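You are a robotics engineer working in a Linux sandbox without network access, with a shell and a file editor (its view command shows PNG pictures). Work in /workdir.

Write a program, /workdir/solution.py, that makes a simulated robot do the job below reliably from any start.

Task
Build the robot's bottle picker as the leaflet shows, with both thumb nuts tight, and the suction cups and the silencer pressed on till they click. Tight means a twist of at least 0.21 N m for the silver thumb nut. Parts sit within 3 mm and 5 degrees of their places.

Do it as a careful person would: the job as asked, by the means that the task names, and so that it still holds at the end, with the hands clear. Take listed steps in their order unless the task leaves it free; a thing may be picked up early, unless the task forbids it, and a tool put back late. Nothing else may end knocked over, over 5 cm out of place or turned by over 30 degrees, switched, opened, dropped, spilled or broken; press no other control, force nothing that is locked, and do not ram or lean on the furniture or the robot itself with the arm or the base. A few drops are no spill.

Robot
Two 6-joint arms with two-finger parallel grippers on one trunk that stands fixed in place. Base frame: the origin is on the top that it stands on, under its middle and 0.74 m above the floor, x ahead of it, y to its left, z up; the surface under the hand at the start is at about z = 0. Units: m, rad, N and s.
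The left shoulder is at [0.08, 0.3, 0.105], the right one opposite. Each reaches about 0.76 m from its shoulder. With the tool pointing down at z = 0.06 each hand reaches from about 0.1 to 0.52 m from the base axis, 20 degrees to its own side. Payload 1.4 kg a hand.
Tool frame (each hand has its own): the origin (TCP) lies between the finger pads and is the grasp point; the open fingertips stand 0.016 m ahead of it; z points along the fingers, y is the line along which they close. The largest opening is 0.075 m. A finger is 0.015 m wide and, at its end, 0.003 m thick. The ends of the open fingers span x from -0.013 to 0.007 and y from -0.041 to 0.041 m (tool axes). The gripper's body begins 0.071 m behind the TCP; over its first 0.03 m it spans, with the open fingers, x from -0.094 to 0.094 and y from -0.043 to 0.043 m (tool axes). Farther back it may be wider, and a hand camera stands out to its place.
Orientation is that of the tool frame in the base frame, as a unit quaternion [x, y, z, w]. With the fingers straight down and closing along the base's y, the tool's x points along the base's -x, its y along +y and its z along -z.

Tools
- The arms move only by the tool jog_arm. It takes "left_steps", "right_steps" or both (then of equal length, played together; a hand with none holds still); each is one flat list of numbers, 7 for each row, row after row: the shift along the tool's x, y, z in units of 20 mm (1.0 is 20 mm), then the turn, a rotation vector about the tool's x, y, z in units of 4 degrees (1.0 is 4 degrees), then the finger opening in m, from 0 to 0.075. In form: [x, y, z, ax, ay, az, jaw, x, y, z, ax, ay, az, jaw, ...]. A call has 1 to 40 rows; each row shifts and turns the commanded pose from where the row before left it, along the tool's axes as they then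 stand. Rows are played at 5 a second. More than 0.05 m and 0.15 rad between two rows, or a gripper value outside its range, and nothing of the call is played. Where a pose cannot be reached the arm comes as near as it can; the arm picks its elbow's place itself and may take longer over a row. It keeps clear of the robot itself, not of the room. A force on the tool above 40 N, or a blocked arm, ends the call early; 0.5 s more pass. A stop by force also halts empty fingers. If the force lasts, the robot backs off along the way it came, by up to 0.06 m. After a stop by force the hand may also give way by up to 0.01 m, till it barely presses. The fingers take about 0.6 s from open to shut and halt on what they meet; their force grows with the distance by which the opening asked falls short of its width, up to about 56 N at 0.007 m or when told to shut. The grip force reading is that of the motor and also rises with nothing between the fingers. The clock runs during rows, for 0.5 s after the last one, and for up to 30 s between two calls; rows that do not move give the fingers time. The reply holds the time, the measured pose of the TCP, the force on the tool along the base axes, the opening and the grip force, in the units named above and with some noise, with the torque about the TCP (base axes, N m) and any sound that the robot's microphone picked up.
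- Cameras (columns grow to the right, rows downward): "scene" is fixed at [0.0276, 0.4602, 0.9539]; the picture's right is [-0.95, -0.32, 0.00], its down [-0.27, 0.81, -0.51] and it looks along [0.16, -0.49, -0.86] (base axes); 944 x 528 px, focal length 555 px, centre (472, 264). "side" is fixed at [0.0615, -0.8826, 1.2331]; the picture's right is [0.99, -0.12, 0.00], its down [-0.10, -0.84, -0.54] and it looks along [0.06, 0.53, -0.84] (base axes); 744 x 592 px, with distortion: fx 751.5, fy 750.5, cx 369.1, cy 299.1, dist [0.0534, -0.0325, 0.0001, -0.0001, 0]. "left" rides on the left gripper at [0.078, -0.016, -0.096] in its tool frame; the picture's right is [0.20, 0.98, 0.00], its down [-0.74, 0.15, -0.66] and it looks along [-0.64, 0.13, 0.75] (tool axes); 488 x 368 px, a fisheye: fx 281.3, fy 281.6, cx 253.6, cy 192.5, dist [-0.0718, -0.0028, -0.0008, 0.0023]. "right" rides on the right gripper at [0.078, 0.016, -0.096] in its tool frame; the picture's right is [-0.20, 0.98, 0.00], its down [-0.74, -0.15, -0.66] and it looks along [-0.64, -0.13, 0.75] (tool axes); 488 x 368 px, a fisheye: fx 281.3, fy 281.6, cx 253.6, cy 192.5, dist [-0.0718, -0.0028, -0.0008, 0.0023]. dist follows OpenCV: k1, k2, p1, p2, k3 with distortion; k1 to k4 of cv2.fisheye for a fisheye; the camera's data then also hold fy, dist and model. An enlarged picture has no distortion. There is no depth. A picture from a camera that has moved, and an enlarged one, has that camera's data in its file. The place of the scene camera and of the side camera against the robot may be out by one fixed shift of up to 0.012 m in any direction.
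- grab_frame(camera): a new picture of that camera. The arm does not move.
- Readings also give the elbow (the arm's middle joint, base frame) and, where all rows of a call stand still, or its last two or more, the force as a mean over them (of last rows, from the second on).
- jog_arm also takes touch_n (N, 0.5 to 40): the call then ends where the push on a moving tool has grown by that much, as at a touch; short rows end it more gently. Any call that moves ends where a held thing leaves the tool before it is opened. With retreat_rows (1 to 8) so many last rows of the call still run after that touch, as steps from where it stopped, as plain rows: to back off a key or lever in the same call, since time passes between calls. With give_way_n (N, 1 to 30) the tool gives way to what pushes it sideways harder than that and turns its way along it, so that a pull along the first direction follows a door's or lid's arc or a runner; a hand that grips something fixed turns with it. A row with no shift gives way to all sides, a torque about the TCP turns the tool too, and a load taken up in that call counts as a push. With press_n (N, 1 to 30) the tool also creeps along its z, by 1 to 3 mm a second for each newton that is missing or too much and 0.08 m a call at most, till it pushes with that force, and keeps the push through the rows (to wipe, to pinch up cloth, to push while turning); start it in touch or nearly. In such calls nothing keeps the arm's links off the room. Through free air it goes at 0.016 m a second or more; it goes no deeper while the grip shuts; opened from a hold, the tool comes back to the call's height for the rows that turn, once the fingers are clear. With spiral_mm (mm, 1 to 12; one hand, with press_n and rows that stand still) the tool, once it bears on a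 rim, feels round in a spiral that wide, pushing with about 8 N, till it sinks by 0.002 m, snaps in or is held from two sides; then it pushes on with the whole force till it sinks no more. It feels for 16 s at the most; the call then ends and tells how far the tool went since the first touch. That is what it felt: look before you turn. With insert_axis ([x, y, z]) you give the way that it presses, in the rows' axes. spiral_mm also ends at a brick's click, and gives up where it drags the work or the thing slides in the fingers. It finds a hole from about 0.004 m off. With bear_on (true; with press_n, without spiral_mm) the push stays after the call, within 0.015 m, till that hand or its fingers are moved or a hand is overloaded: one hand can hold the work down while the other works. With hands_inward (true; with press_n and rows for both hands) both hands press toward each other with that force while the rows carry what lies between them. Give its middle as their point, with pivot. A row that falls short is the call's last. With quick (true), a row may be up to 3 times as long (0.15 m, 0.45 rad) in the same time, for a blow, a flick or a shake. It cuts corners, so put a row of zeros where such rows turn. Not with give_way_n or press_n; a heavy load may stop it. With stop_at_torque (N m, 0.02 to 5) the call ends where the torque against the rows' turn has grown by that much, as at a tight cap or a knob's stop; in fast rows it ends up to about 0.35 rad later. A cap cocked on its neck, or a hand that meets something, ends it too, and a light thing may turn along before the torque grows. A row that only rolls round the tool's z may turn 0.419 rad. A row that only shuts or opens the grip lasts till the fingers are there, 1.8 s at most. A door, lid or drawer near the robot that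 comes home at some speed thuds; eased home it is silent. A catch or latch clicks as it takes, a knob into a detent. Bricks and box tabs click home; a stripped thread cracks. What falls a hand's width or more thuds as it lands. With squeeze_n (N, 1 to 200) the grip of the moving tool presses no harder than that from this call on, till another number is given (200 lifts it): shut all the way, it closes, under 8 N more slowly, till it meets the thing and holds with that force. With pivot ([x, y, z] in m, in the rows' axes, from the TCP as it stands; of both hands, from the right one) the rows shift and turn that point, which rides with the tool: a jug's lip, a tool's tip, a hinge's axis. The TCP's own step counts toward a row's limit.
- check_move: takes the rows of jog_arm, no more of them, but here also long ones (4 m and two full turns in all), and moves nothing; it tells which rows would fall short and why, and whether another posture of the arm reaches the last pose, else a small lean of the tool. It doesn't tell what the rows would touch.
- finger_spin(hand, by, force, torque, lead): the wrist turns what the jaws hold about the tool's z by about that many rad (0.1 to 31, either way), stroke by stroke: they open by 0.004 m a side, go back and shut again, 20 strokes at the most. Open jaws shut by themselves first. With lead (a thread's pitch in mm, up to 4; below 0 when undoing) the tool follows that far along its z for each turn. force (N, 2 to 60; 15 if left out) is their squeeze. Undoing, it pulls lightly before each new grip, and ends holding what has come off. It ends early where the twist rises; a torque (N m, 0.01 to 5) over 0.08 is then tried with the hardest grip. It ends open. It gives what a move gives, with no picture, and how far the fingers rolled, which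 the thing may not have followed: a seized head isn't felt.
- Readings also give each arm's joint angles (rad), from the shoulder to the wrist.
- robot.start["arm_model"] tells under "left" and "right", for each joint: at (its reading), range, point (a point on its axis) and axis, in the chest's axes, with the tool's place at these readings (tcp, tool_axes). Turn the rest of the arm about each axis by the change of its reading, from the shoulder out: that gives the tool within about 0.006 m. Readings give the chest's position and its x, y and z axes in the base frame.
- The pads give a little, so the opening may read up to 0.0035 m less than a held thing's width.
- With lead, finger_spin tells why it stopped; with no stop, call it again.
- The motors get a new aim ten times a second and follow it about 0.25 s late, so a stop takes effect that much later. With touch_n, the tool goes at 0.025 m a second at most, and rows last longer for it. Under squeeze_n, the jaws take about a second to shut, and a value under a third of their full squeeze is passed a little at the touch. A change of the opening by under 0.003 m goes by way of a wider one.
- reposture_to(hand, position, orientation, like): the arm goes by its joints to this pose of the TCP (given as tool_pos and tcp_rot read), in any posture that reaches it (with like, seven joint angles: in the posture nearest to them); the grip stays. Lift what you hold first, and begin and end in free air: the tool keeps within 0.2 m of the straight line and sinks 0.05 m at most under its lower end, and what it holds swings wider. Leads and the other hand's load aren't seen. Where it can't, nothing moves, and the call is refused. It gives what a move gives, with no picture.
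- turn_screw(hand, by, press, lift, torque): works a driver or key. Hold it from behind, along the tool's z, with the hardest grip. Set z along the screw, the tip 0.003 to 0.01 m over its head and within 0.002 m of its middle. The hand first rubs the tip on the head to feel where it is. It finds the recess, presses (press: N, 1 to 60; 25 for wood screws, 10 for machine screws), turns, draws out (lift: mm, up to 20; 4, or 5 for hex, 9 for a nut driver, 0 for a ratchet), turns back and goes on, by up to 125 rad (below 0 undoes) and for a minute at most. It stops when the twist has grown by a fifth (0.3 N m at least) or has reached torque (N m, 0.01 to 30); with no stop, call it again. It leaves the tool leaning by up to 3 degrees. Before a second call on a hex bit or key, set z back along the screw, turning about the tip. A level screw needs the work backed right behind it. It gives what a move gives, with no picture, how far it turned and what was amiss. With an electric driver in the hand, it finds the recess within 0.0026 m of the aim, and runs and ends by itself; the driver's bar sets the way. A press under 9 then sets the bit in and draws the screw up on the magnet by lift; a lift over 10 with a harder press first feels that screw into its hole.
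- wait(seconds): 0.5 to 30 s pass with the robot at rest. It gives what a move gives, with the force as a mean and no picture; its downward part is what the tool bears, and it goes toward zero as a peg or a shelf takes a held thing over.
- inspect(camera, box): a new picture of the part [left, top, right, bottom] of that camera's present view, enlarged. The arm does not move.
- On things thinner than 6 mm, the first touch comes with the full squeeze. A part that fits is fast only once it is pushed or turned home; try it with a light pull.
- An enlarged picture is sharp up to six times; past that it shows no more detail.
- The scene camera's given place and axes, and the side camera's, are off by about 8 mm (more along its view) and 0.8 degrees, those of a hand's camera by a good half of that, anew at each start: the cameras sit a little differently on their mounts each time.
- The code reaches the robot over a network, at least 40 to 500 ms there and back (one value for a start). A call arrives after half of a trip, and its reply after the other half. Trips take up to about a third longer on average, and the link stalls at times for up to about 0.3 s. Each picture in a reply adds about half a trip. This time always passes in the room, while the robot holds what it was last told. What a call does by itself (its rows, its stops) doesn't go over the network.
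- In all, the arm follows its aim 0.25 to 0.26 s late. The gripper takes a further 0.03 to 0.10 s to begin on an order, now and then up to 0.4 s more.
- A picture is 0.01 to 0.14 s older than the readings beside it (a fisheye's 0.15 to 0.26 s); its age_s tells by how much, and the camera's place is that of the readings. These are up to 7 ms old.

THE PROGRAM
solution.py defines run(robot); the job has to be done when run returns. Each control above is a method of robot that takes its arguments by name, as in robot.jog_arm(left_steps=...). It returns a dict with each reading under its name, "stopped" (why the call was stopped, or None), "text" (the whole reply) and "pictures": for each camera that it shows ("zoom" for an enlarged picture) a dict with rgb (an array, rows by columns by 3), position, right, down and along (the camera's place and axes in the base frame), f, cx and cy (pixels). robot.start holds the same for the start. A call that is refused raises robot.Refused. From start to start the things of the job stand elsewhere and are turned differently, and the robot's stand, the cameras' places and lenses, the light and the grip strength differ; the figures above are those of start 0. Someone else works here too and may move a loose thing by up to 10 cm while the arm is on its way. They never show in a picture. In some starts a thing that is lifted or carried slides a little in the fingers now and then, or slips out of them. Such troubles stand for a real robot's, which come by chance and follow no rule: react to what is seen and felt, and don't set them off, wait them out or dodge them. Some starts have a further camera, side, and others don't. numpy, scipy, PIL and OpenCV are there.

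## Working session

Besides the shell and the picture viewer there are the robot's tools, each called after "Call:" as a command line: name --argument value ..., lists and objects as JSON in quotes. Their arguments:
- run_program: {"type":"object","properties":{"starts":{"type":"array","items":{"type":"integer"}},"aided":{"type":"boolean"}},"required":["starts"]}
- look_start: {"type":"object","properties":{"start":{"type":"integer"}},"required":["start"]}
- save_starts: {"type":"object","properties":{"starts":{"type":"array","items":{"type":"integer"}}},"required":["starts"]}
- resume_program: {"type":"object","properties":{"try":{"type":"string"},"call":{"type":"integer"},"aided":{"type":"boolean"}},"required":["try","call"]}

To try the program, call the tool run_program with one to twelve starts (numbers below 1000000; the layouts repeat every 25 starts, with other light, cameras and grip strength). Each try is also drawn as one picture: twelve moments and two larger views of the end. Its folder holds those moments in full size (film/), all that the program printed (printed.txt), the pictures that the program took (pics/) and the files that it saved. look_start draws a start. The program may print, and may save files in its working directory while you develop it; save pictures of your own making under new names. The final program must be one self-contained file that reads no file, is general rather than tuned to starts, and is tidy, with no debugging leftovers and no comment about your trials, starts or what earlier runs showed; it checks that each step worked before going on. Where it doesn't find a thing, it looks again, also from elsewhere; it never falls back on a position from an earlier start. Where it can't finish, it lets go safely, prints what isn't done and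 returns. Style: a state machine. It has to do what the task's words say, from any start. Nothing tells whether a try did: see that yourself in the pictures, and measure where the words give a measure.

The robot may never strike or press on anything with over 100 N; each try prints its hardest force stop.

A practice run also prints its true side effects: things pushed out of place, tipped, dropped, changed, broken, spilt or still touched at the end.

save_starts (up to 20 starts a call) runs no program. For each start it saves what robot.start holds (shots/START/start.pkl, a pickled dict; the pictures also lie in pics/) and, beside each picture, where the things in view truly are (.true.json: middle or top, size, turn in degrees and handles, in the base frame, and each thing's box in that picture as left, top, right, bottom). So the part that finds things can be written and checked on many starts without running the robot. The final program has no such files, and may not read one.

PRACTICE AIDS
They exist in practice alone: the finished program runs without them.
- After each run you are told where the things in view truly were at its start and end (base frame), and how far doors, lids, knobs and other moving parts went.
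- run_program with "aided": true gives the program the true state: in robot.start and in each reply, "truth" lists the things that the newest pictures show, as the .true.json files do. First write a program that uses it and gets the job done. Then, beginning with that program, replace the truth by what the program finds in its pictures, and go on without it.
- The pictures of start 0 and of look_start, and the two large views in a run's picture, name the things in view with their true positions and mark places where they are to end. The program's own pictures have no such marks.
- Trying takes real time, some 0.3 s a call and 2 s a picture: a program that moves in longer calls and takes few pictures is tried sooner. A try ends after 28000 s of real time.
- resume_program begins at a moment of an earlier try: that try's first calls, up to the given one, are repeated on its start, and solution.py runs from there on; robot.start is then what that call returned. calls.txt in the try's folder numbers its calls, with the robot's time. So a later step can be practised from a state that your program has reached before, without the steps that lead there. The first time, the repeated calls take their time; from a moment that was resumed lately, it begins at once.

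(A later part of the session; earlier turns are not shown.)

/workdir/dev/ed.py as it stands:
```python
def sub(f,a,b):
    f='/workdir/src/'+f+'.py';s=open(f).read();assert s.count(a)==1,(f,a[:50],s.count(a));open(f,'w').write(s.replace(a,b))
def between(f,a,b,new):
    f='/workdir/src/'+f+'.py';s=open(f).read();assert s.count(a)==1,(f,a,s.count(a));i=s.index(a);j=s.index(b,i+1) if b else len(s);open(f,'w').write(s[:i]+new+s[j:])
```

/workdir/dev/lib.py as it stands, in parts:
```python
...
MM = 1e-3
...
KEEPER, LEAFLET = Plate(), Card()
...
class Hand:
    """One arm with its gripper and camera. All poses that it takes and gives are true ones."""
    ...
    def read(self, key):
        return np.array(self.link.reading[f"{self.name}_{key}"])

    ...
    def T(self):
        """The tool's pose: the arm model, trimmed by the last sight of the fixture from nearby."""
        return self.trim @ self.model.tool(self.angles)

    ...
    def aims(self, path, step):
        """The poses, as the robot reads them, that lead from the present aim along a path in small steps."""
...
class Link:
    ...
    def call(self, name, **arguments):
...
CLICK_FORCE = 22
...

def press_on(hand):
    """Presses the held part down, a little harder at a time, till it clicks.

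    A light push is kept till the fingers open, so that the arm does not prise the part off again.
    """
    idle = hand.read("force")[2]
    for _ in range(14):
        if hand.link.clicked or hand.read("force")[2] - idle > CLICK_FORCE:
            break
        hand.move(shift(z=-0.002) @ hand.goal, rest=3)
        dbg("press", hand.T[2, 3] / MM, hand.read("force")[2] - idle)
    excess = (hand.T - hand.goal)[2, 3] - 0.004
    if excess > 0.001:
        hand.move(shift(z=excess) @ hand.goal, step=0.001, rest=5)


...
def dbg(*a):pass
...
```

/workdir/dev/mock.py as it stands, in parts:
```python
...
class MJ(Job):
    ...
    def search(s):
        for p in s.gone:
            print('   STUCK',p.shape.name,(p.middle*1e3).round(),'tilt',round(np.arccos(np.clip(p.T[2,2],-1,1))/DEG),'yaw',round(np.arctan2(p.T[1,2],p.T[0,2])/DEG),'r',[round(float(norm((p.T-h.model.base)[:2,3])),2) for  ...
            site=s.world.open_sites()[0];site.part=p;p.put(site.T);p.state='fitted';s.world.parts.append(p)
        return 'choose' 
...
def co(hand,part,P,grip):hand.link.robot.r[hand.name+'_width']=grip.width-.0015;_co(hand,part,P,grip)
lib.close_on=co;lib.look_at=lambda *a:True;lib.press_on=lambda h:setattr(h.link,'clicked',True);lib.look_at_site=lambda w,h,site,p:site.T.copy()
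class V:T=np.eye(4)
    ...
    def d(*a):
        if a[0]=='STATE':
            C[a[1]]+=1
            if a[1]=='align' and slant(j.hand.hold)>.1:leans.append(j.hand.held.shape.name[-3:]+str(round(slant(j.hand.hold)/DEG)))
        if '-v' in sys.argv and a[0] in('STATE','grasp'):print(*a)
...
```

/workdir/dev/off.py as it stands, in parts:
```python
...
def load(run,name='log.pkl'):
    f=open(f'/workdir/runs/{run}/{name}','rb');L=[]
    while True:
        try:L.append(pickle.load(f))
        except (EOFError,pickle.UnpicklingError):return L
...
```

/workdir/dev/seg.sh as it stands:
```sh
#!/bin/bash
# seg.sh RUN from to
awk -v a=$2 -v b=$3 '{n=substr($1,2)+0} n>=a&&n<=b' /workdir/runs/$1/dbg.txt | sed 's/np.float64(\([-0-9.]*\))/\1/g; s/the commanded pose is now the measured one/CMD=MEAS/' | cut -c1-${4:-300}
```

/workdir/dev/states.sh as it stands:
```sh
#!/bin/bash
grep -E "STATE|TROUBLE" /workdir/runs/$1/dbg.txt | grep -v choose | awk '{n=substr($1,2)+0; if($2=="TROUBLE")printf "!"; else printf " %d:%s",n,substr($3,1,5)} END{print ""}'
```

Call:
resume_program --try "016_start36" --call 421 --aided true

```text
start 36: the program ran to its end; ended at 1057 s after 69 calls; force stops 0; side effects: none; picture: runs/019_start36/film.png
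truly, at the start (base frame, m): cup stem middle [0.489, 0.387, 0.027], turned 129.0 degrees; cup stem middle [0.315, 0.357, 0.03], turned -131.0 degrees; cup stem middle [0.236, 0.198, 0.027], turned 138.0 degrees; cup stem middle [0.397, 0.092, 0.027], turned 15.0 degrees; cup stem middle [0.187, 0.204, 0.027], turned 173.0 degrees; cup stem middle [0.428, -0.096, 0.027], turned -24.0 degrees; keeper plate middle [0.23, -0.05, 0.016], turned -90.0 degrees; suction cup middle [0.275, -0.443, 0.014], turned 12.0 degrees; suction cup middle [0.466, -0.277, 0.014], turned -20.0 degrees; suction cup middle [0.367, -0.272, 0.014], turned -38.0 degrees; suction cup middle [0.415, -0.349, 0.014], turned 97.0 degrees; suction cup middle [0.129, -0.397, 0.014], turned 132.0 degrees; suction cup middle [0.29, -0.514, 0.014], turned 5.0 degrees; silver thumb nut middle [0.414, 0.249, 0.008], turned 114.0 degrees; silver thumb nut middle [0.278, -0.381, 0.008], turned 174.0 degrees; exhaust silencer middle [0.414, 0.401, 0.026], turned 57.0 degrees
truly, at the end (base frame, m): cup stem middle [0.335, 0.076, 0.059], turned 172.0 degrees; cup stem middle [0.335, -0.125, 0.059], turned 139.0 degrees; cup stem middle [0.335, 0.025, 0.059], turned 93.0 degrees; cup stem middle [0.335, -0.075, 0.059], turned -150.0 degrees; cup stem middle [0.335, -0.025, 0.059], turned 114.0 degrees; cup stem middle [0.335, -0.175, 0.059], turned 65.0 degrees; keeper plate middle [0.335, -0.051, 0.053], turned -90.0 degrees; suction cup middle [0.335, -0.125, 0.091], turned 116.0 degrees; suction cup middle [0.335, -0.025, 0.091], turned 161.0 degrees; suction cup middle [0.335, 0.025, 0.091], turned -67.0 degrees; suction cup middle [0.335, -0.075, 0.091], turned -128.0 degrees; suction cup middle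 [0.335, 0.076, 0.091], turned -19.0 degrees; suction cup middle [0.335, -0.175, 0.091], turned 124.0 degrees; silver thumb nut middle [0.335, 0.125, 0.065], turned -40.0 degrees; silver thumb nut middle [0.335, -0.225, 0.065], turned -59.0 degrees; exhaust silencer middle [0.395, -0.05, 0.06], turned -123.0 degrees
check: the suction cup at y = 75 mm or its neighbour was heard to come loose
The bottle picker is built.
```

```bash
cd /workdir && dev/seg.sh 019_start36 0 42 110 | grep -v "sight\|hold\|choose\|settle\|check_move\|identify"; python3 - <<'E'
import json
print(open('/workdir/runs/019_start36/calls.txt').read()[:200])
E
ls runs/016_start36 | head -20
```

```text
[0] STATE seat right 915.9
[1]    >> jog_arm {'touch_n': 6} ["stopped in row 6 (right hand): the force on the tool changed by as much as 
[1] feel [ 0.17 -0.67 -0.1 ] [ 0.4 -0.4  1.8]
[2]    >> jog_arm {} ['heard: snap']
[2] press 97.9 2.7
[2] kept [1.2 1.9 4.5]
[3]    >> jog_arm {} ['heard: pop']
[5] STATE check right 923.9
[6] check suction cup at y = 75 mm 0.88 [-5.55 -2.47  0.    0.28 -1.02 -0.76]
[6] TROUBLE the suction cup at y = 75 mm or its neighbour was heard to come loose
[6] STATE recover right 923.9
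[10] grasp left 0.67 [ 0.   75.   90.65] [-0.69  0.41 -0.16 -0.28  0.02  1.72]
[10] STATE fetch right 926.4
[13] track suction cup 0.89 [0.27 0.17 0.  ] [ 0.05  0.44 -0.14]
[15] feel [-0.63  0.1   0.39] [0.  0.4 0. ]
[16] shut 39.8 [ 1.   0.2 -0.3]
[16] STATE seat left 945.5
[17]    >> jog_arm {'touch_n': 6} ['heard: snap']
[17] feel [-0.41 -0.58 -2.24] [ 0.7 -1.1  3.4]
[17] kept [ 0.7 -1.1  3.4]
[19] STATE check left 950.4
[20] check suction cup at y = 75 mm 0.89 [ 7.17 -3.45  0.    0.06  0.8  -1.26]
[21] grasp left 0.98 [ 0.   25.   90.65] [-0.88  0.54 -0.37 -0.4  -0.15 -0.69]
[21] STATE fetch left 950.4
[23] track suction cup 0.84 [-0.42  0.19 -0.  ] [-1.26 -1.99 -0.53]
[25] feel [-0.33  0.02 -0.15] [ 1.6 -1.3  1.7]
[26] shut 38.2 [-1.   1.6  1.1]
[26] STATE seat left 963.0
[27] feel [-0.2  -0.5  -1.04] [ 1.2 -0.6  4.4]
[28] press 99.27 3.1
[29] press 98.96 6.6
[30] press 98.63 7.6
[31] press 98.33 10.9
[32] press 97.8 12.5
[33] press 97.08 16.7
[34] press 96.64 19.0
[35] press 96.34 17.4
[36] press 94.79 20.8
[37] press 93.2 22.7
[38] kept [-2.1  2.4 13.4]
[40] STATE check left 986.8
[41] check suction cup at y = 25 mm 0.83 [ 0.91 -0.93  0.    0.02 -1.05 -0.51]
1 8.3 s jog_arm
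2 9.9 s jog_arm
3 10.1 s inspect
4 11.9 s jog_arm
5 12.0 s inspect
6 15.2 s jog_arm
7 15.4 s grab_frame
8 22.4 s jog_arm
9 22.5 s grab_frame
10 24.8 s jog_arm
11 24.9 s grab_frame
12 2
calls.txt
dbg.txt
film
film.png
keep.pkl
log.pkl
pics
printed.txt
snap.pkl
solution.py
```

```bash
cd /workdir && python3 - <<'E'
exec(open('/workdir/dev/ed.py').read())
sub('g_job','def press_on(hand):','def press_on(hand, most):')
sub('g_job','idle > CLICK_FORCE:','idle > most:')
sub('g_job','            press_on(hand)\n','            press_on(hand, CLICK_FORCE / 2 if site.fast else CLICK_FORCE)\n')
s=open('dev/mock.py').read().replace("lib.press_on=lambda h:","lib.press_on=lambda h,m:");open('dev/mock.py','w').write(s)
E
python3 dev/build.py dev; cd dev; cat > slipev.py <<'E'
from off import *
for r in [r for a in sys.argv[1:] for r in sorted(glob.glob('/workdir/runs/'+a+'*'))]:
    run=os.path.basename(r);L=load(run);txt=open(r+'/dbg.txt').read().split('\n')
    for i,(n,name,kw,d,*_) in enumerate(L):
        if 'left the tool' in d['text']:
            h=[k[:-6] for k in kw if 'steps' in k][0];p=[x[3] for x in L[:i] if h+'_tool_pos' in x[3]][-1]
            print(run,n,h,re.search(r'row \d+',d['text'])[0],'of',len(kw[h+'_steps'])//7,'dt %.1f'%(d['t']-p['t']),'moved',((np.array(d[h+'_tool_pos'])-p[h+'_tool_pos'])*1e3).round(),[l.split('TROUBLE')[1][:20] for l in txt if l.startswith('[%d] TROUBLE'%n)])
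E
python3 slipev.py 011 014 016; grep -h "\] hold" ../runs/01[46]*/dbg.txt | python3 -c "
import sys,re
for l in sys.stdin:
    v=[float(x) for x in l.split('[')[-1].strip(' ]\n').split()]
    if abs(v[5])>3 or abs(v[1])>70: print(l.strip()[:130])"
```

```text
011_start10 93 left row 25 of 35 dt 6.0 moved [ 100. -256.  113.] [' the cup stem slippe']
014_start1 387 right row 11 of 22 dt 2.9 moved [  6.  87. 126.] [' the suction cup sli']
014_start2 225 right row 8 of 11 dt 2.1 moved [ 24.   3. 109.] [' the keeper plate sl']
014_start6 95 left row 12 of 17 dt 3.3 moved [ -31. -224.   95.] [' the cup stem slippe']
014_start6 183 left row 11 of 16 dt 3.2 moved [ -90. -175.  136.] [' the cup stem slippe']
014_start6 494 right row 9 of 18 dt 2.7 moved [ 30.  43. 127.] [' the suction cup sli']
014_start8 543 right row 16 of 18 dt 4.0 moved [  5. 298. 116.] [' the suction cup sli']
014_start8 684 left row 11 of 11 dt 3.4 moved [ -1. -15.  16.] [' the suction cup sli']
016_start6 179 right row 23 of 24 dt 5.6 moved [-118.  273.   80.] [' the thumb nut slipp']
016_start6 527 right row 8 of 8 dt 3.8 moved [16. -1.  9.] [' the suction cup sli']
016_start8 89 left row 8 of 22 dt 2.5 moved [ 31. -32. 107.] [' the cup stem slippe']
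016_start9 299 right row 9 of 16 dt 2.8 moved [ 72. -43. 114.] [' the thumb nut slipp']
[334] hold silencer [0.78 0.77] 0.78 [-4.75  3.55  1.23 -2.02  0.25 -3.61]
[590] hold suction cup [0.74 0.71] 0.74 [-0.14 -3.2  -6.27  2.99 -0.72 -3.14]
[240] hold thumb nut [0.65 0.63] 0.65 [ 0.7  -0.88 -0.33 -2.28 -0.06  3.48]
[418] hold suction cup [0.85 0.82] 0.85 [ 4.38  4.29  0.62 -1.02  0.46 -3.28]
[150] hold cup stem [0.48 0.42] 0.48 [ -0.45  -0.26 -24.23  -5.71  -1.65   4.31]
[167] hold cup stem [0.38 0.34] 0.72 [-70.75 272.44   9.45  -3.98  -0.3    8.35]
```

```bash
cd /workdir && cat > exp/drops.py <<'E'
_P={'keeper':1.0,'small':0.3}
_rng=[];_co=close_on;_play=Hand.play;_due={}
def close_on(hand,part,P,grip):
    _co(hand,part,P,grip)
    if not _rng:_rng.append(np.random.default_rng(int(abs(hand.T[0,3])*1e7)))
    r=_rng[0];_due.clear()
    if part.middle[2]<.05 and r.random()<(_P['keeper'] if part.shape is KEEPER else _P['small']):
        _due[hand.name]=r.uniform(.4,1.1) if part.shape is KEEPER else r.uniform(.3,1.05)
        if part.shape is KEEPER:_P['keeper']=0
def _p(self,aims,options):
    if self.held and self.name in _due and len(aims)>6:
        f=_due.pop(self.name);k=min(len(aims)-1,max(2,int(f*len(aims))));a=(aims+aims[-1:]*2)[:k+3]
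        rows=self.rows(a,0)[self.name+'_steps'];rows[-1]=rows[-8]=min(.075,self.opening+.014)
        self.link.call('jog_arm',**{self.name+'_steps':rows+[0,0,0,0,0,0,rows[-1]]*2+[0.]*21});self.aim=a[-1]
        dbg('FORCED DROP',self.held.shape.name,f,self.T[:3,3]/MM);return 'the held thing left the tool'
    return _play(self,aims,options)
Hand.play=_p
E
python3 dev/build.py dev exp/drops.py
```

```text
(no output)
```

Call:
run_program --starts '[50,51,53,54,55,56,57,58,60,61]' --aided true

```text
start 50: the program ran to its end; ended at 7114 s after 2798 calls; force stops 0; side effects: none; picture: runs/020_start50/film.png
truly, at the start (base frame, m): cup stem middle [0.174, 0.203, 0.027], turned -23.0 degrees; cup stem middle [0.439, 0.091, 0.027], turned 93.0 degrees; cup stem middle [0.108, 0.146, 0.027], turned 88.0 degrees; cup stem middle [0.111, -0.007, 0.027], turned 45.0 degrees; cup stem middle [0.43, 0.313, 0.027], turned 26.0 degrees; cup stem middle [0.234, 0.357, 0.027], turned -108.0 degrees; keeper plate middle [0.23, -0.05, 0.016], turned -90.0 degrees; suction cup middle [0.456, -0.295, 0.014], turned -176.0 degrees; suction cup middle [0.243, -0.549, 0.014], turned 97.0 degrees; suction cup middle [0.35, -0.451, 0.014], turned -30.0 degrees; suction cup middle [0.144, -0.071, 0.014], turned 141.0 degrees; suction cup middle [0.402, -0.231, 0.014], turned -88.0 degrees; suction cup middle [0.376, -0.31, 0.014], turned 66.0 degrees; silver thumb nut middle [0.383, 0.153, 0.008], turned -97.0 degrees; silver thumb nut middle [0.29, -0.386, 0.008], turned -110.0 degrees; exhaust silencer middle [0.416, 0.051, 0.026], turned 44.0 degrees
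truly, at the end (base frame, m): cup stem middle [0.335, -0.176, 0.059], turned 76.0 degrees; cup stem middle [0.335, -0.075, 0.059], turned 69.0 degrees; cup stem middle [0.265, -0.013, 0.009], turned -40.0 degrees; cup stem middle [0.335, -0.125, 0.059], turned 30.0 degrees; cup stem middle [0.335, 0.026, 0.059], turned -93.0 degrees; cup stem middle [0.335, 0.075, 0.059], turned -168.0 degrees; keeper plate middle [0.23, -0.05, 0.016], turned -90.0 degrees; suction cup middle [0.456, -0.295, 0.014], turned -176.0 degrees; suction cup middle [0.243, -0.549, 0.014], turned 97.0 degrees; suction cup middle [0.35, -0.451, 0.014], turned -30.0 degrees; suction cup middle [0.144, -0.071, 0.014], turned 141.0 degrees; suction cup middle [0.402, -0.231, 0.014], turned -88.0 degrees; suction cup middle [0.376, -0.31, 0.014], turned 66.0 degrees; silver thumb nut middle [0.383, 0.153, 0.008], turned -97.0 degrees; silver thumb nut middle [0.29, -0.386, 0.008], turned -110.0 degrees; exhaust silencer middle [0.412, 0.13, 0.009], turned -94.0 degrees
align: the cup stem slipped out of the left hand
align: the cup stem slipped out of the left hand
check: the cup stem at y = -25 mm is not seen in its place
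align: the cup stem slipped out of the right hand
align: the cup stem slipped out of the left hand
hand_over: the cup stem slipped out of the right hand
hand_over: the right camera does not find the cup stem in the other hand
hand_over: the right camera does not find the cup stem in the other hand
choose: no hand can take the cup stem as it lies
choose: no hand can take the cup stem as it lies
choose: no hand can take the cup stem as it lies
choose: no hand can take the cup stem as it lies
choose: no hand can take the cup stem as it lies
choose: no hand can take the cup stem as it lies
choose: no hand can take the cup stem as it lies
choose: no hand can take the cup stem as it lies
choose: no hand can take the cup stem as it lies
choose: no hand can take the cup stem as it lies
choose: no hand can take the cup stem as it lies
choose: no hand can take the cup stem as it lies
choose: no hand can take the cup stem as it lies
choose: no hand can take the cup stem as it lies
choose: no hand can take the cup stem as it lies
choose: no hand can take the cup stem as it lies
choose: no hand can take the cup stem as it lies
choose: no hand can take the cup stem as it lies
choose: no hand can take the cup stem as it lies
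choose: no hand can take the cup stem as it lies
choose: no hand can take the cup stem as it lies
choose: no hand can take the cup stem as it lies
Not done: cup stem at y = 25 mm; keeper plate at y = 0 mm; thumb nut at y = -175 mm; thumb nut at y = 175 mm; silencer at y = 0 mm; suction cup at y = -125 mm; suction cup at y = -75 mm; suction cup at y = -25 mm; suction cup at y = 25 mm; suction cup at y = 75 mm; suction cup at y = 125 mm

start 51: the program ran to its end; ended at 1641 s after 874 calls; force stops 0; side effects: none; picture: runs/020_start51/film.png
truly, at the start (base frame, m): cup stem middle [0.443, 0.08, 0.027], turned 155.0 degrees; cup stem middle [0.105, 0.092, 0.027], turned -144.0 degrees; cup stem middle [0.127, 0.167, 0.027], turned 67.0 degrees; cup stem middle [0.227, 0.255, 0.027], turned 61.0 degrees; cup stem middle [0.234, 0.332, 0.027], turned -103.0 degrees; cup stem middle [0.116, 0.005, 0.027], turned -144.0 degrees; keeper plate middle [0.23, -0.15, 0.016], turned -90.0 degrees; suction cup middle [0.115, -0.611, 0.014], turned -103.0 degrees; suction cup middle [0.201, -0.392, 0.014], turned 110.0 degrees; suction cup middle [0.431, -0.591, 0.014], turned -113.0 degrees; suction cup middle [0.434, -0.22, 0.014], turned 91.0 degrees; suction cup middle [0.315, -0.626, 0.014], turned 157.0 degrees; suction cup middle [0.41, -0.447, 0.014], turned -140.0 degrees; silver thumb nut middle [0.398, -0.02, 0.008], turned 92.0 degrees; silver thumb nut middle [0.438, -0.344, 0.008], turned 111.0 degrees; exhaust silencer middle [0.179, -0.187, 0.026], turned 21.0 degrees
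truly, at the end (base frame, m): cup stem middle [0.335, -0.075, 0.059], turned 125.0 degrees; cup stem middle [0.335, -0.175, 0.059], turned 96.0 degrees; cup stem middle [0.335, -0.225, 0.059], turned 104.0 degrees; cup stem middle [0.335, -0.276, 0.059], turned 83.0 degrees; cup stem middle [0.335, -0.024, 0.059], turned -14.0 degrees; cup stem middle [0.398, -0.192, 0.016], turned -80.0 degrees; keeper plate middle [0.23, -0.15, 0.016], turned -90.0 degrees; suction cup middle [0.115, -0.611, 0.014], turned -103.0 degrees; suction cup middle [0.201, -0.392, 0.014], turned 110.0 degrees; suction cup middle [0.431, -0.591, 0.014], turned -113.0 degrees; suction cup middle [0.422, -0.199, 0.019], turned 61.0 degrees; suction cup middle [0.315, -0.626, 0.014], turned 157.0 degrees; suction cup middle [0.41, -0.447, 0.014], turned -140.0 degrees; silver thumb nut middle [0.414, -0.01, 0.008], turned 147.0 degrees; silver thumb nut middle [0.438, -0.344, 0.008], turned 111.0 degrees; exhaust silencer middle [0.179, -0.187, 0.026], turned 21.0 degrees
align: the cup stem slipped out of the left hand
align: the cup stem slipped out of the right hand
check: the cup stem at y = -75 mm is not seen in its place
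align: the cup stem slipped out of the right hand
check: the cup stem at y = 25 mm is not seen in its place
hand_over: the cup stem slipped out of the right hand
lay_down: the cup stem slipped out of the right hand
set_down: the cup stem slipped out of the left hand
Not done: cup stem at y = 25 mm; keeper plate at y = 0 mm; thumb nut at y = -175 mm; thumb nut at y = 175 mm; silencer at y = 0 mm; suction cup at y = -125 mm; suction cup at y = -75 mm; suction cup at y = -25 mm; suction cup at y = 25 mm; suction cup at y = 75 mm; suction cup at y = 125 mm

start 53: the program ran to its end; ended at 1086 s after 554 calls; force stops 0; side effects: none; picture: runs/020_start53/film.png
truly, at the start (base frame, m): cup stem middle [0.212, 0.161, 0.016], turned -58.0 degrees; cup stem middle [0.166, 0.075, 0.009], turned 73.0 degrees; cup stem middle [0.364, -0.093, 0.027], turned 3.0 degrees; cup stem middle [0.475, 0.127, 0.027], turned 49.0 degrees; cup stem middle [0.392, -0.195, 0.027], turned -148.0 degrees; cup stem middle [-0.004, -0.129, 0.027], turned 67.0 degrees; keeper plate middle [0.18, -0.2, 0.016], turned -90.0 degrees; suction cup middle [0.393, -0.699, 0.014], turned 180.0 degrees; suction cup middle [0.005, -0.43, 0.014], turned -104.0 degrees; suction cup middle [0.341, -0.359, 0.014], turned 62.0 degrees; suction cup middle [0.384, -0.431, 0.014], turned 19.0 degrees; suction cup middle [0.093, -0.55, 0.014], turned 140.0 degrees; suction cup middle [0.394, -0.511, 0.014], turned -62.0 degrees; silver thumb nut middle [0.008, 0.1, 0.008], turned 112.0 degrees; silver thumb nut middle [0.203, -0.439, 0.008], turned -60.0 degrees; exhaust silencer middle [0.404, 0.142, 0.026], turned 95.0 degrees
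truly, at the end (base frame, m): cup stem middle [0.285, -0.125, 0.059], turned 37.0 degrees; cup stem middle [0.032, 0.07, 0.01], turned 85.0 degrees; cup stem middle [0.285, -0.325, 0.059], turned -28.0 degrees; cup stem middle [0.225, -0.077, 0.01], turned 171.0 degrees; cup stem middle [0.285, -0.225, 0.059], turned -116.0 degrees; cup stem middle [0.25, -0.542, 0.009], turned -59.0 degrees; keeper plate middle [0.18, -0.2, 0.016], turned -90.0 degrees; suction cup middle [0.393, -0.699, 0.014], turned 180.0 degrees; suction cup middle [0.005, -0.43, 0.014], turned -104.0 degrees; suction cup middle [0.341, -0.359, 0.014], turned 62.0 degrees; suction cup middle [0.384, -0.431, 0.014], turned 19.0 degrees; suction cup middle [0.093, -0.55, 0.014], turned 140.0 degrees; suction cup middle [0.394, -0.511, 0.014], turned -62.0 degrees; silver thumb nut middle [0.008, 0.101, 0.008], turned 112.0 degrees; silver thumb nut middle [0.203, -0.439, 0.008], turned -60.0 degrees; exhaust silencer middle [0.404, 0.142, 0.026], turned 95.0 degrees
align: the cup stem slipped out of the left hand
align: the cup stem slipped out of the right hand
align: the cup stem slipped out of the right hand
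align: the cup stem slipped out of the left hand
hand_over: the cup stem slipped out of the left hand
fetch: the right hand did not get through: out of reach
fetch: the cup stem is not where it was
hand_over: the left camera does not find the cup stem in the other hand
hand_over: the left camera does not find the cup stem in the other hand
hand_over: the left camera does not find the cup stem in the other hand
hand_over: the left camera does not find the cup stem in the other hand
hand_over: the left camera does not find the cup stem in the other hand
hand_over: the left camera does not find the cup stem in the other hand
hand_over: the left camera does not find the cup stem in the other hand
hand_over: the left camera does not find the cup stem in the other hand
hand_over: the left camera does not find the cup stem in the other hand
hand_over: the left camera does not find the cup stem in the other hand
hand_over: the left camera does not find the cup stem in the other hand
hand_over: the left camera does not find the cup stem in the other hand
hand_over: the left camera does not find the cup stem in the other hand
hand_over: the left camera does not find the cup stem in the other hand
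hand_over: the left camera does not find the cup stem in the other hand
hand_over: the left camera does not find the cup stem in the other hand
hand_over: the left camera does not find the cup stem in the other hand
hand_over: the left camera does not find the cup stem in the other hand
hand_over: the left camera does not find the cup stem in the other hand
hand_over: the left camera does not find the cup stem in the other hand
hand_over: the left camera does not find the cup stem in the other hand
hand_over: the left camera does not find the cup stem in the other hand
hand_over: the left camera does not find the cup stem in the other hand
Not done: cup stem at y = -75 mm; cup stem at y = 25 mm; cup stem at y = 125 mm; keeper plate at y = 0 mm; thumb nut at y = -175 mm; thumb nut at y = 175 mm; silencer at y = 0 mm; suction cup at y = -125 mm; suction cup at y = -75 mm; suction cup at y = -25 mm; suction cup at y = 25 mm; suction cup at y = 75 mm; suction cup at y = 125 mm

start 54: the program ran to its end; ended at 863 s after 371 calls; force stops 0; side effects: none; picture: runs/020_start54/film.png
truly, at the start (base frame, m): cup stem middle [0.354, -0.042, 0.027], turned 17.0 degrees; cup stem middle [0.483, 0.076, 0.027], turned 41.0 degrees; cup stem middle [0.1, -0.016, 0.027], turned 148.0 degrees; cup stem middle [0.146, 0.008, 0.027], turned -88.0 degrees; cup stem middle [0.11, -0.097, 0.027], turned -60.0 degrees; cup stem middle [0.424, -0.081, 0.027], turned -66.0 degrees; keeper plate middle [0.23, -0.25, 0.016], turned -90.0 degrees; suction cup middle [0.434, -0.484, 0.014], turned 125.0 degrees; suction cup middle [0.421, -0.601, 0.014], turned -138.0 degrees; suction cup middle [0.355, -0.705, 0.014], turned 29.0 degrees; suction cup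 middle [0.301, -0.506, 0.014], turned 1.0 degrees; suction cup middle [0.279, -0.642, 0.014], turned 51.0 degrees; suction cup middle [0.197, -0.529, 0.014], turned -163.0 degrees; silver thumb nut middle [0.453, -0.146, 0.008], turned 2.0 degrees; silver thumb nut middle [0.348, -0.575, 0.008], turned 17.0 degrees; exhaust silencer middle [0.192, 0.205, 0.026], turned 126.0 degrees
truly, at the end (base frame, m): cup stem middle [0.335, -0.175, 0.059], turned -59.0 degrees; cup stem middle [0.335, -0.125, 0.059], turned 11.0 degrees; cup stem middle [0.335, -0.225, 0.059], turned 117.0 degrees; cup stem middle [0.259, -0.319, 0.021], turned 61.0 degrees; cup stem middle [0.335, -0.376, 0.059], turned -105.0 degrees; cup stem middle [0.335, -0.275, 0.059], turned 8.0 degrees; keeper plate middle [0.23, -0.25, 0.016], turned -90.0 degrees; suction cup middle [0.434, -0.484, 0.014], turned 125.0 degrees; suction cup middle [0.421, -0.601, 0.014], turned -138.0 degrees; suction cup middle [0.355, -0.705, 0.014], turned 29.0 degrees; suction cup middle [0.301, -0.506, 0.014], turned 1.0 degrees; suction cup middle [0.279, -0.642, 0.014], turned 51.0 degrees; suction cup middle [0.197, -0.529, 0.014], turned -163.0 degrees; silver thumb nut middle [0.453, -0.146, 0.008], turned 2.0 degrees; silver thumb nut middle [0.348, -0.575, 0.008], turned 17.0 degrees; exhaust silencer middle [0.192, 0.205, 0.026], turned 126.0 degrees
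align: the cup stem slipped out of the right hand
check: the cup stem at y = -75 mm is not seen in its place
Not done: cup stem at y = -75 mm; keeper plate at y = 0 mm; thumb nut at y = -175 mm; thumb nut at y = 175 mm; silencer at y = 0 mm; suction cup at y = -125 mm; suction cup at y = -75 mm; suction cup at y = -25 mm; suction cup at y = 25 mm; suction cup at y = 75 mm; suction cup at y = 125 mm

start 55: the program ran to its end; ended at 1664 s after 624 calls; force stops 0; side effects: none; picture: runs/020_start55/film.png
truly, at the start (base frame, m): cup stem middle [0.482, -0.023, 0.027], turned -30.0 degrees; cup stem middle [0.159, 0.062, 0.027], turned -90.0 degrees; cup stem middle [0.181, -0.368, 0.027], turned 95.0 degrees; cup stem middle [0.192, 0.19, 0.027], turned 136.0 degrees; cup stem middle [0.225, -0.026, 0.027], turned -63.0 degrees; cup stem middle [0.175, -0.152, 0.027], turned 13.0 degrees; keeper plate middle [0.23, -0.25, 0.016], turned -90.0 degrees; suction cup middle [0.11, -0.498, 0.014], turned 82.0 degrees; suction cup middle [0.463, -0.672, 0.014], turned 144.0 degrees; suction cup middle [0.334, -0.558, 0.014], turned 84.0 degrees; suction cup middle [0.327, -0.467, 0.014], turned 127.0 degrees; suction cup middle [0.159, -0.684, 0.014], turned 23.0 degrees; suction cup middle [0.395, -0.442, 0.014], turned 180.0 degrees; silver thumb nut middle [0.496, 0.066, 0.008], turned -90.0 degrees; silver thumb nut middle [0.101, -0.602, 0.008], turned 101.0 degrees; exhaust silencer middle [0.1, -0.16, 0.026], turned -145.0 degrees
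truly, at the end (base frame, m): cup stem middle [0.335, -0.175, 0.059], turned -59.0 degrees; cup stem middle [0.456, -0.086, 0.01], turned 91.0 degrees; cup stem middle [0.335, -0.275, 0.059], turned -174.0 degrees; cup stem middle [0.335, -0.125, 0.059], turned -132.0 degrees; cup stem middle [0.335, -0.325, 0.059], turned -153.0 degrees; cup stem middle [0.335, -0.375, 0.059], turned -1.0 degrees; keeper plate middle [0.23, -0.25, 0.016], turned -90.0 degrees; suction cup middle [0.11, -0.498, 0.014], turned 82.0 degrees; suction cup middle [0.463, -0.672, 0.014], turned 144.0 degrees; suction cup middle [0.334, -0.558, 0.014], turned 84.0 degrees; suction cup middle [0.327, -0.467, 0.014], turned 127.0 degrees; suction cup middle [0.159, -0.684, 0.014], turned 23.0 degrees; suction cup middle [0.395, -0.442, 0.014], turned 180.0 degrees; silver thumb nut middle [0.496, 0.066, 0.008], turned -90.0 degrees; silver thumb nut middle [0.101, -0.602, 0.008], turned 101.0 degrees; exhaust silencer middle [0.1, -0.16, 0.026], turned -145.0 degrees
align: the cup stem slipped out of the right hand
check: the cup stem at y = 75 mm is not seen in its place
hand_over: the cup stem slipped out of the right hand
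choose: no hand can take the cup stem as it lies
choose: no hand can take the cup stem as it lies
choose: no hand can take the cup stem as it lies
choose: no hand can take the cup stem as it lies
choose: no hand can take the cup stem as it lies
choose: no hand can take the cup stem as it lies
choose: no hand can take the cup stem as it lies
choose: no hand can take the cup stem as it lies
choose: no hand can take the cup stem as it lies
choose: no hand can take the cup stem as it lies
choose: no hand can take the cup stem as it lies
choose: no hand can take the cup stem as it lies
choose: no hand can take the cup stem as it lies
choose: no hand can take the cup stem as it lies
choose: no hand can take the cup stem as it lies
choose: no hand can take the cup stem as it lies
choose: no hand can take the cup stem as it lies
choose: no hand can take the cup stem as it lies
choose: no hand can take the cup stem as it lies
choose: no hand can take the cup stem as it lies
choose: no hand can take the cup stem as it lies
choose: no hand can take the cup stem as it lies
choose: no hand can take the cup stem as it lies
choose: no hand can take the cup stem as it lies
choose: no hand can take the cup stem as it lies
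choose: no hand can take the cup stem as it lies
choose: no hand can take the cup stem as it lies
Not done: cup stem at y = 25 mm; keeper plate at y = 0 mm; thumb nut at y = -175 mm; thumb nut at y = 175 mm; silencer at y = 0 mm; suction cup at y = -125 mm; suction cup at y = -75 mm; suction cup at y = -25 mm; suction cup at y = 25 mm; suction cup at y = 75 mm; suction cup at y = 125 mm

start 56: the program ran to its end; ended at 1206 s after 751 calls; force stops 0; side effects: none; picture: runs/020_start56/film.png
truly, at the start (base frame, m): cup stem middle [0.089, 0.448, 0.027], turned 8.0 degrees; cup stem middle [0.4, 0.455, 0.027], turned -169.0 degrees; cup stem middle [0.452, -0.01, 0.027], turned -76.0 degrees; cup stem middle [0.294, 0.223, 0.027], turned 53.0 degrees; cup stem middle [0.394, 0.151, 0.027], turned 112.0 degrees; cup stem middle [0.425, 0.367, 0.027], turned 33.0 degrees; keeper plate middle [0.23, 0.05, 0.016], turned -90.0 degrees; suction cup middle [0.385, -0.122, 0.014], turned -55.0 degrees; suction cup middle [0.368, -0.459, 0.014], turned -6.0 degrees; suction cup middle [0.104, -0.139, 0.014], turned 21.0 degrees; suction cup middle [0.388, -0.317, 0.014], turned -126.0 degrees; suction cup middle [0.249, -0.299, 0.014], turned 43.0 degrees; suction cup middle [0.293, -0.23, 0.014], turned -5.0 degrees; silver thumb nut middle [0.169, 0.252, 0.008], turned -132.0 degrees; silver thumb nut middle [0.46, -0.4, 0.008], turned -58.0 degrees; exhaust silencer middle [0.168, 0.075, 0.026], turned 135.0 degrees
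truly, at the end (base frame, m): cup stem middle [0.335, 0.125, 0.059], turned -147.0 degrees; cup stem middle [0.335, -0.076, 0.059], turned 125.0 degrees; cup stem middle [0.335, 0.176, 0.059], turned 147.0 degrees; cup stem middle [0.335, -0.025, 0.059], turned -34.0 degrees; cup stem middle [0.335, 0.025, 0.059], turned 123.0 degrees; cup stem middle [0.335, 0.075, 0.059], turned -35.0 degrees; keeper plate middle [0.335, 0.05, 0.053], turned -90.0 degrees; suction cup middle [0.335, 0.125, 0.091], turned 7.0 degrees; suction cup middle [0.335, -0.076, 0.091], turned -35.0 degrees; suction cup middle [0.335, 0.075, 0.091], turned -25.0 degrees; suction cup middle [0.335, -0.025, 0.091], turned -20.0 degrees; suction cup middle [0.335, 0.176, 0.091], turned 103.0 degrees; suction cup middle [0.335, 0.025, 0.091], turned 145.0 degrees; silver thumb nut middle [0.335, 0.225, 0.065], turned -151.0 degrees; silver thumb nut middle [0.335, -0.125, 0.065], turned -108.0 degrees; exhaust silencer middle [0.395, 0.05, 0.06], turned 75.0 degrees
align: the cup stem slipped out of the left hand
align: the cup stem slipped out of the right hand
fetch: the fingers met something on their way down to the cup stem
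fetch: the fingers met something on their way down to the cup stem
align: the keeper plate slipped out of the left hand
align: the suction cup slipped out of the right hand
check: the suction cup at y = -25 mm is not seen in its place
align: the suction cup slipped out of the right hand
fetch: the suction cup is not where it was
set_down: the suction cup was not seen in the fingers
The bottle picker is built.

start 57: the program ran to its end; ended at 4161 s after 1543 calls; force stops 0; side effects: picker stem is still touched; picture: runs/020_start57/film.png
truly, at the start (base frame, m): cup stem middle [0.502, 0.45, 0.027], turned 53.0 degrees; cup stem middle [0.178, 0.337, 0.027], turned 175.0 degrees; cup stem middle [0.44, 0.586, 0.027], turned 32.0 degrees; cup stem middle [0.297, 0.283, 0.027], turned -34.0 degrees; cup stem middle [0.284, 0.587, 0.027], turned 80.0 degrees; cup stem middle [0.396, 0.441, 0.027], turned 80.0 degrees; keeper plate middle [0.23, 0.15, 0.016], turned -90.0 degrees; suction cup middle [0.499, -0.306, 0.014], turned 48.0 degrees; suction cup middle [0.444, 0.07, 0.014], turned 67.0 degrees; suction cup middle [0.14, 0.077, 0.014], turned -45.0 degrees; suction cup middle [0.135, -0.179, 0.014], turned -133.0 degrees; suction cup middle [0.335, -0.191, 0.014], turned 32.0 degrees; suction cup middle [0.337, -0.3, 0.014], turned -1.0 degrees; silver thumb nut middle [0.453, 0.172, 0.008], turned 79.0 degrees; silver thumb nut middle [0.408, -0.154, 0.008], turned -2.0 degrees; exhaust silencer middle [0.458, 0.217, 0.026], turned -101.0 degrees
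truly, at the end (base frame, m): cup stem middle [0.335, 0.125, 0.059], turned 113.0 degrees; cup stem middle [0.335, 0.075, 0.059], turned 40.0 degrees; cup stem middle [0.335, 0.175, 0.059], turned -149.0 degrees; cup stem middle [0.303, 0.265, 0.014], turned -14.0 degrees; cup stem middle [0.297, 0.238, 0.01], turned -72.0 degrees; cup stem middle [0.335, 0.225, 0.059], turned 65.0 degrees; keeper plate middle [0.23, 0.15, 0.016], turned -90.0 degrees; suction cup middle [0.499, -0.306, 0.014], turned 48.0 degrees; suction cup middle [0.444, 0.07, 0.014], turned 67.0 degrees; suction cup middle [0.14, 0.077, 0.014], turned -45.0 degrees; suction cup middle [0.135, -0.179, 0.014], turned -133.0 degrees; suction cup middle [0.335, -0.191, 0.014], turned 32.0 degrees; suction cup middle [0.337, -0.3, 0.014], turned -1.0 degrees; silver thumb nut middle [0.453, 0.172, 0.008], turned 79.0 degrees; silver thumb nut middle [0.408, -0.154, 0.008], turned -2.0 degrees; exhaust silencer middle [0.458, 0.217, 0.026], turned -101.0 degrees
align: the cup stem slipped out of the left hand
check: the cup stem at y = 125 mm is not seen in its place
fetch: the cup stem is not where it was
choose: no hand can take the cup stem as it lies
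choose: no hand can take the cup stem as it lies
choose: no hand can take the cup stem as it lies
choose: no hand can take the cup stem as it lies
choose: no hand can take the cup stem as it lies
choose: no hand can take the cup stem as it lies
choose: no hand can take the cup stem as it lies
choose: no hand can take the cup stem as it lies
choose: no hand can take the cup stem as it lies
choose: no hand can take the cup stem as it lies
hand_over: the left hand did not get through: there is no free way
hand_over: the left hand did not get through: there is no free way
hand_over: the left hand did not get through: there is no free way
hand_over: the left hand did not get through: there is no free way
hand_over: the left hand did not get through: there is no free way
hand_over: the left hand did not get through: there is no free way
hand_over: the left hand did not get through: there is no free way
hand_over: the left hand did not get through: there is no free way
hand_over: the left hand did not get through: there is no free way
hand_over: the left hand did not get through: there is no free way
hand_over: the left hand did not get through: there is no free way
hand_over: the left hand did not get through: there is no free way
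hand_over: the left hand did not get through: there is no free way
hand_over: the left hand did not get through: there is no free way
hand_over: the left hand did not get through: there is no free way
hand_over: the left hand did not get through: there is no free way
hand_over: the left hand did not get through: there is no free way
finish: the left hand did not get through: there is no free way
Not done: cup stem at y = -125 mm; cup stem at y = 125 mm; keeper plate at y = 0 mm; thumb nut at y = -175 mm; thumb nut at y = 175 mm; silencer at y = 0 mm; suction cup at y = -125 mm; suction cup at y = -75 mm; suction cup at y = -25 mm; suction cup at y = 25 mm; suction cup at y = 75 mm; suction cup at y = 125 mm

start 58: the program ran to its end; ended at 5103 s after 1787 calls; force stops 0; side effects: none; picture: runs/020_start58/film.png
truly, at the start (base frame, m): cup stem middle [0.047, 0.549, 0.027], turned -95.0 degrees; cup stem middle [0.24, 0.692, 0.027], turned -28.0 degrees; cup stem middle [0.541, 0.495, 0.027], turned 178.0 degrees; cup stem middle [0.389, 0.385, 0.027], turned -86.0 degrees; cup stem middle [0.061, 0.459, 0.027], turned 142.0 degrees; cup stem middle [0.379, 0.428, 0.027], turned -153.0 degrees; keeper plate middle [0.23, 0.25, 0.016], turned -90.0 degrees; suction cup middle [0.459, 0.284, 0.014], turned -176.0 degrees; suction cup middle [0.348, -0.206, 0.014], turned -103.0 degrees; suction cup middle [0.454, -0.013, 0.014], turned 127.0 degrees; suction cup middle [0.274, -0.144, 0.014], turned -41.0 degrees; suction cup middle [0.08, 0.155, 0.014], turned -22.0 degrees; suction cup middle [0.43, 0.134, 0.014], turned -72.0 degrees; silver thumb nut middle [0.146, 0.597, 0.008], turned -10.0 degrees; silver thumb nut middle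 [0.335, 0.011, 0.008], turned -179.0 degrees; exhaust silencer middle [0.153, 0.204, 0.026], turned -17.0 degrees
truly, at the end (base frame, m): cup stem middle [0.335, 0.275, 0.059], turned 33.0 degrees; cup stem middle [0.335, 0.326, 0.059], turned 11.0 degrees; cup stem middle [0.335, 0.125, 0.059], turned -34.0 degrees; cup stem middle [0.335, 0.225, 0.059], turned -124.0 degrees; cup stem middle [0.335, 0.376, 0.059], turned -78.0 degrees; cup stem middle [0.335, 0.175, 0.059], turned 168.0 degrees; keeper plate middle [0.335, 0.251, 0.053], turned -90.0 degrees; suction cup middle [0.459, 0.282, 0.014], turned -176.0 degrees; suction cup middle [0.348, -0.206, 0.014], turned -103.0 degrees; suction cup middle [0.454, -0.013, 0.014], turned 127.0 degrees; suction cup middle [0.274, -0.144, 0.014], turned -41.0 degrees; suction cup middle [0.08, 0.155, 0.014], turned -22.0 degrees; suction cup middle [0.43, 0.134, 0.014], turned -72.0 degrees; silver thumb nut middle [0.335, 0.075, 0.065], turned 23.0 degrees; silver thumb nut middle [0.479, -0.156, 0.008], turned -175.0 degrees; exhaust silencer middle [0.153, 0.204, 0.026], turned -17.0 degrees
align: the cup stem slipped out of the left hand
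check: the cup stem at y = 125 mm is not seen in its place
align: the cup stem slipped out of the left hand
check: the cup stem at y = 25 mm is not seen in its place
align: the cup stem slipped out of the left hand
align: the cup stem slipped out of the right hand
check: the cup stem at y = -125 mm is not seen in its place
hand_over: the right camera does not find the cup stem in the other hand
fetch: the cup stem is not where it was
hand_over: the right hand did not get the cup stem
align: the keeper plate slipped out of the left hand
align: the thumb nut slipped out of the left hand
check: the thumb nut at y = 175 mm is not seen in its place
check: the thumb nut at y = -175 mm is not home
check: the thumb nut at y = 175 mm is not home
fetch: the left hand did not get the thumb nut
check: the thumb nut at y = -175 mm is not home
fetch: the left hand did not get the thumb nut
check: the thumb nut at y = 175 mm is not home
check: the thumb nut at y = -175 mm is not home
check: the thumb nut at y = 175 mm is not home
align: the thumb nut slipped out of the left hand
check: the thumb nut at y = 175 mm is not home
check: the thumb nut at y = -175 mm is not home
check: the thumb nut at y = 175 mm is not home
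check: the thumb nut at y = -175 mm is not home
align: the thumb nut slipped out of the left hand
check: the thumb nut at y = -175 mm is not home
align: the thumb nut slipped out of the left hand
check: the thumb nut at y = -175 mm is not home
Not done: thumb nut at y = -175 mm; thumb nut at y = 175 mm; silencer at y = 0 mm; suction cup at y = -125 mm; suction cup at y = -75 mm; suction cup at y = -25 mm; suction cup at y = 25 mm; suction cup at y = 75 mm; suction cup at y = 125 mm

start 60: the program ran to its end; ended at 1533 s after 659 calls; force stops 0; side effects: none; picture: runs/020_start60/film.png
truly, at the start (base frame, m): cup stem middle [0.451, -0.118, 0.027], turned -162.0 degrees; cup stem middle [0.294, 0.302, 0.009], turned 38.0 degrees; cup stem middle [0.443, 0.252, 0.027], turned -168.0 degrees; cup stem middle [0.092, 0.091, 0.027], turned 134.0 degrees; cup stem middle [0.253, 0.286, 0.027], turned -88.0 degrees; cup stem middle [0.438, 0.054, 0.027], turned 70.0 degrees; keeper plate middle [0.23, -0.15, 0.016], turned -90.0 degrees; suction cup middle [0.561, -0.577, 0.014], turned 140.0 degrees; suction cup middle [0.425, -0.455, 0.014], turned 178.0 degrees; suction cup middle [0.126, -0.489, 0.014], turned 54.0 degrees; suction cup middle [0.357, -0.424, 0.014], turned 84.0 degrees; suction cup middle [0.241, -0.41, 0.014], turned -22.0 degrees; suction cup middle [0.32, -0.571, 0.014], turned -92.0 degrees; silver thumb nut middle [0.508, 0.2, 0.008], turned -98.0 degrees; silver thumb nut middle [0.127, -0.152, 0.008], turned -134.0 degrees; exhaust silencer middle [0.411, 0.189, 0.026], turned 74.0 degrees
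truly, at the end (base frame, m): cup stem middle [0.335, -0.226, 0.059], turned -30.0 degrees; cup stem middle [0.335, -0.125, 0.059], turned -157.0 degrees; cup stem middle [0.335, -0.075, 0.059], turned 43.0 degrees; cup stem middle [0.335, -0.275, 0.059], turned 0.0 degrees; cup stem middle [0.335, -0.025, 0.059], turned 122.0 degrees; cup stem middle [0.335, -0.175, 0.059], turned -34.0 degrees; keeper plate middle [0.335, -0.15, 0.053], turned 90.0 degrees; suction cup middle [0.335, -0.025, 0.091], turned -131.0 degrees; suction cup middle [0.335, -0.125, 0.091], turned -77.0 degrees; suction cup middle [0.335, -0.226, 0.091], turned -157.0 degrees; suction cup middle [0.335, -0.075, 0.091], turned -156.0 degrees; suction cup middle [0.335, -0.175, 0.091], turned 82.0 degrees; suction cup middle [0.335, -0.275, 0.091], turned 28.0 degrees; silver thumb nut middle [0.335, 0.025, 0.065], turned 49.0 degrees; silver thumb nut middle [0.335, -0.325, 0.065], turned 103.0 degrees; exhaust silencer middle [0.395, -0.15, 0.06], turned 44.0 degrees
align: the cup stem slipped out of the right hand
check: the cup stem at y = -75 mm is not seen in its place
align: the cup stem slipped out of the right hand
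check: the cup stem at y = -25 mm is not home
fetch: the cup stem is not where it was
hand_over: the cup stem slipped out of the left hand
set_down: the cup stem slipped out of the left hand
choose: no hand can take the cup stem as it lies
align: the keeper plate slipped out of the right hand
align: the suction cup slipped out of the right hand
check: the suction cup at y = -75 mm is not home
The bottle picker is built.

start 61: the program ran to its end; ended at 2013 s after 741 calls; force stops 0; side effects: none; picture: runs/020_start61/film.png
truly, at the start (base frame, m): cup stem middle [0.489, 0.387, 0.027], turned 129.0 degrees; cup stem middle [0.315, 0.357, 0.03], turned -131.0 degrees; cup stem middle [0.236, 0.198, 0.027], turned 138.0 degrees; cup stem middle [0.397, 0.092, 0.027], turned 15.0 degrees; cup stem middle [0.187, 0.204, 0.027], turned 173.0 degrees; cup stem middle [0.428, -0.096, 0.027], turned -24.0 degrees; keeper plate middle [0.23, -0.05, 0.016], turned -90.0 degrees; suction cup middle [0.275, -0.443, 0.014], turned 12.0 degrees; suction cup middle [0.466, -0.277, 0.014], turned -20.0 degrees; suction cup middle [0.367, -0.272, 0.014], turned -38.0 degrees; suction cup middle [0.415, -0.349, 0.014], turned 97.0 degrees; suction cup middle [0.129, -0.397, 0.014], turned 132.0 degrees; suction cup middle [0.29, -0.514, 0.014], turned 5.0 degrees; silver thumb nut middle [0.414, 0.249, 0.008], turned 114.0 degrees; silver thumb nut middle [0.278, -0.381, 0.008], turned 174.0 degrees; exhaust silencer middle [0.414, 0.401, 0.026], turned 57.0 degrees
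truly, at the end (base frame, m): cup stem middle [0.335, 0.076, 0.059], turned 167.0 degrees; cup stem middle [0.335, -0.125, 0.059], turned -146.0 degrees; cup stem middle [0.335, 0.025, 0.059], turned 102.0 degrees; cup stem middle [0.335, -0.075, 0.059], turned -11.0 degrees; cup stem middle [0.335, -0.025, 0.059], turned 146.0 degrees; cup stem middle [0.335, -0.175, 0.059], turned 54.0 degrees; keeper plate middle [0.335, -0.049, 0.053], turned -90.0 degrees; suction cup middle [0.335, -0.125, 0.091], turned 131.0 degrees; suction cup middle [0.335, -0.175, 0.091], turned -20.0 degrees; suction cup middle [0.335, -0.075, 0.091], turned 82.0 degrees; suction cup middle [0.335, -0.025, 0.091], turned 66.0 degrees; suction cup middle [0.335, 0.025, 0.091], turned 55.0 degrees; suction cup middle [0.335, -0.075, 0.104], turned 14.0 degrees; silver thumb nut middle [0.335, 0.125, 0.065], turned -41.0 degrees; silver thumb nut middle [0.335, -0.225, 0.065], turned -129.0 degrees; exhaust silencer middle [0.395, -0.05, 0.06], turned -121.0 degrees
align: the cup stem slipped out of the left hand
align: the cup stem slipped out of the left hand
check: the cup stem at y = -25 mm is not seen in its place
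align: the cup stem slipped out of the left hand
fetch: the fingers met something on their way down to the cup stem
lay_down: the cup stem slipped out of the left hand
align: the keeper plate slipped out of the right hand
align: the thumb nut slipped out of the right hand
align: the suction cup slipped out of the right hand
align: the suction cup slipped out of the right hand
hand_over: the suction cup slipped out of the right hand
Not done: suction cup at y = 125 mm
```

```bash
cd /workdir
dev/states.sh 020_start58 | cut -c1-1500; grep -n "FORCED" runs/020_start58/dbg.txt | head -8
```

```text
 0:find_ 0:calib 34:searc 67:fetch 72:align! 73:recov 78:check! 83:recov 85:searc 102:fetch 105:fetch 111:align 116:seat 119:check 121:fetch 127:align! 128:recov 133:check! 138:recov 140:searc 143:fetch 148:align 154:seat 157:check 158:fetch 164:align 167:seat 170:check 171:fetch 176:align! 177:recov 182:searc 186:fetch 191:hand_ 206:set_d 211:fetch 216:align! 217:recov 222:check! 227:recov 229:searc 284:fetch 290:hand_ 306:set_d 311:fetch 317:align 323:seat 326:check 327:fetch 333:hand_! 341:recov 345:hand_ 359:set_d 361:align 367:seat 370:check 371:searc 378:fetch! 381:recov 383:searc 441:searc 511:searc 542:fetch 544:fetch 549:hand_! 566:recov 570:hand_ 586:set_d 588:set_d 593:fetch 599:align 605:seat 608:check 609:fetch 614:align! 615:recov 620:check 621:fetch 627:align! 628:recov 633:check! 638:recov 640:searc 643:fetch 649:align 652:seat 653:screw 747:check! 750:recov 752:fetch 757:align 760:seat 761:screw 855:check! 856:recov 858:fetch! 865:recov 867:fetch 873:align 879:seat 880:screw 975:check! 978:recov 980:fetch! 987:recov 989:fetch 996:align 1000:seat 1001:screw 1008:check! 1009:recov 1011:fetch 1016:align 1022:seat 1023:screw 1030:check! 1031:recov 1033:fetch 1038:align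 1042:seat 1043:screw 1146:check! 1147:recov 1149:fetch 1155:align! 1156:recov 1161:searc 1164:fetch 1170:align 1174:seat 1175:screw 1286:check! 1291:recov 1293:fetch 1299:align 1302:seat 1303:screw 1415:check! 1420:recov 1422:fetch 1428:align 1434:seat 1435:screw 1561:check! 1562:recov 1564:fetch 1
58:[73] FORCED DROP cup stem 0.69 [ -0.16 126.01 134.74]
122:[128] FORCED DROP cup stem 0.88 [ 1.31 26.27 94.25]
188:[177] FORCED DROP cup stem 0.38 [158.53  42.4  148.21]
230:[217] FORCED DROP cup stem 0.88 [   1.13 -124.98   93.21]
560:[615] FORCED DROP keeper plate 0.97 [  0.38  -1.03 111.3 ]
576:[628] FORCED DROP thumb nut 0.99 [ -0.88 176.63  93.27]
```

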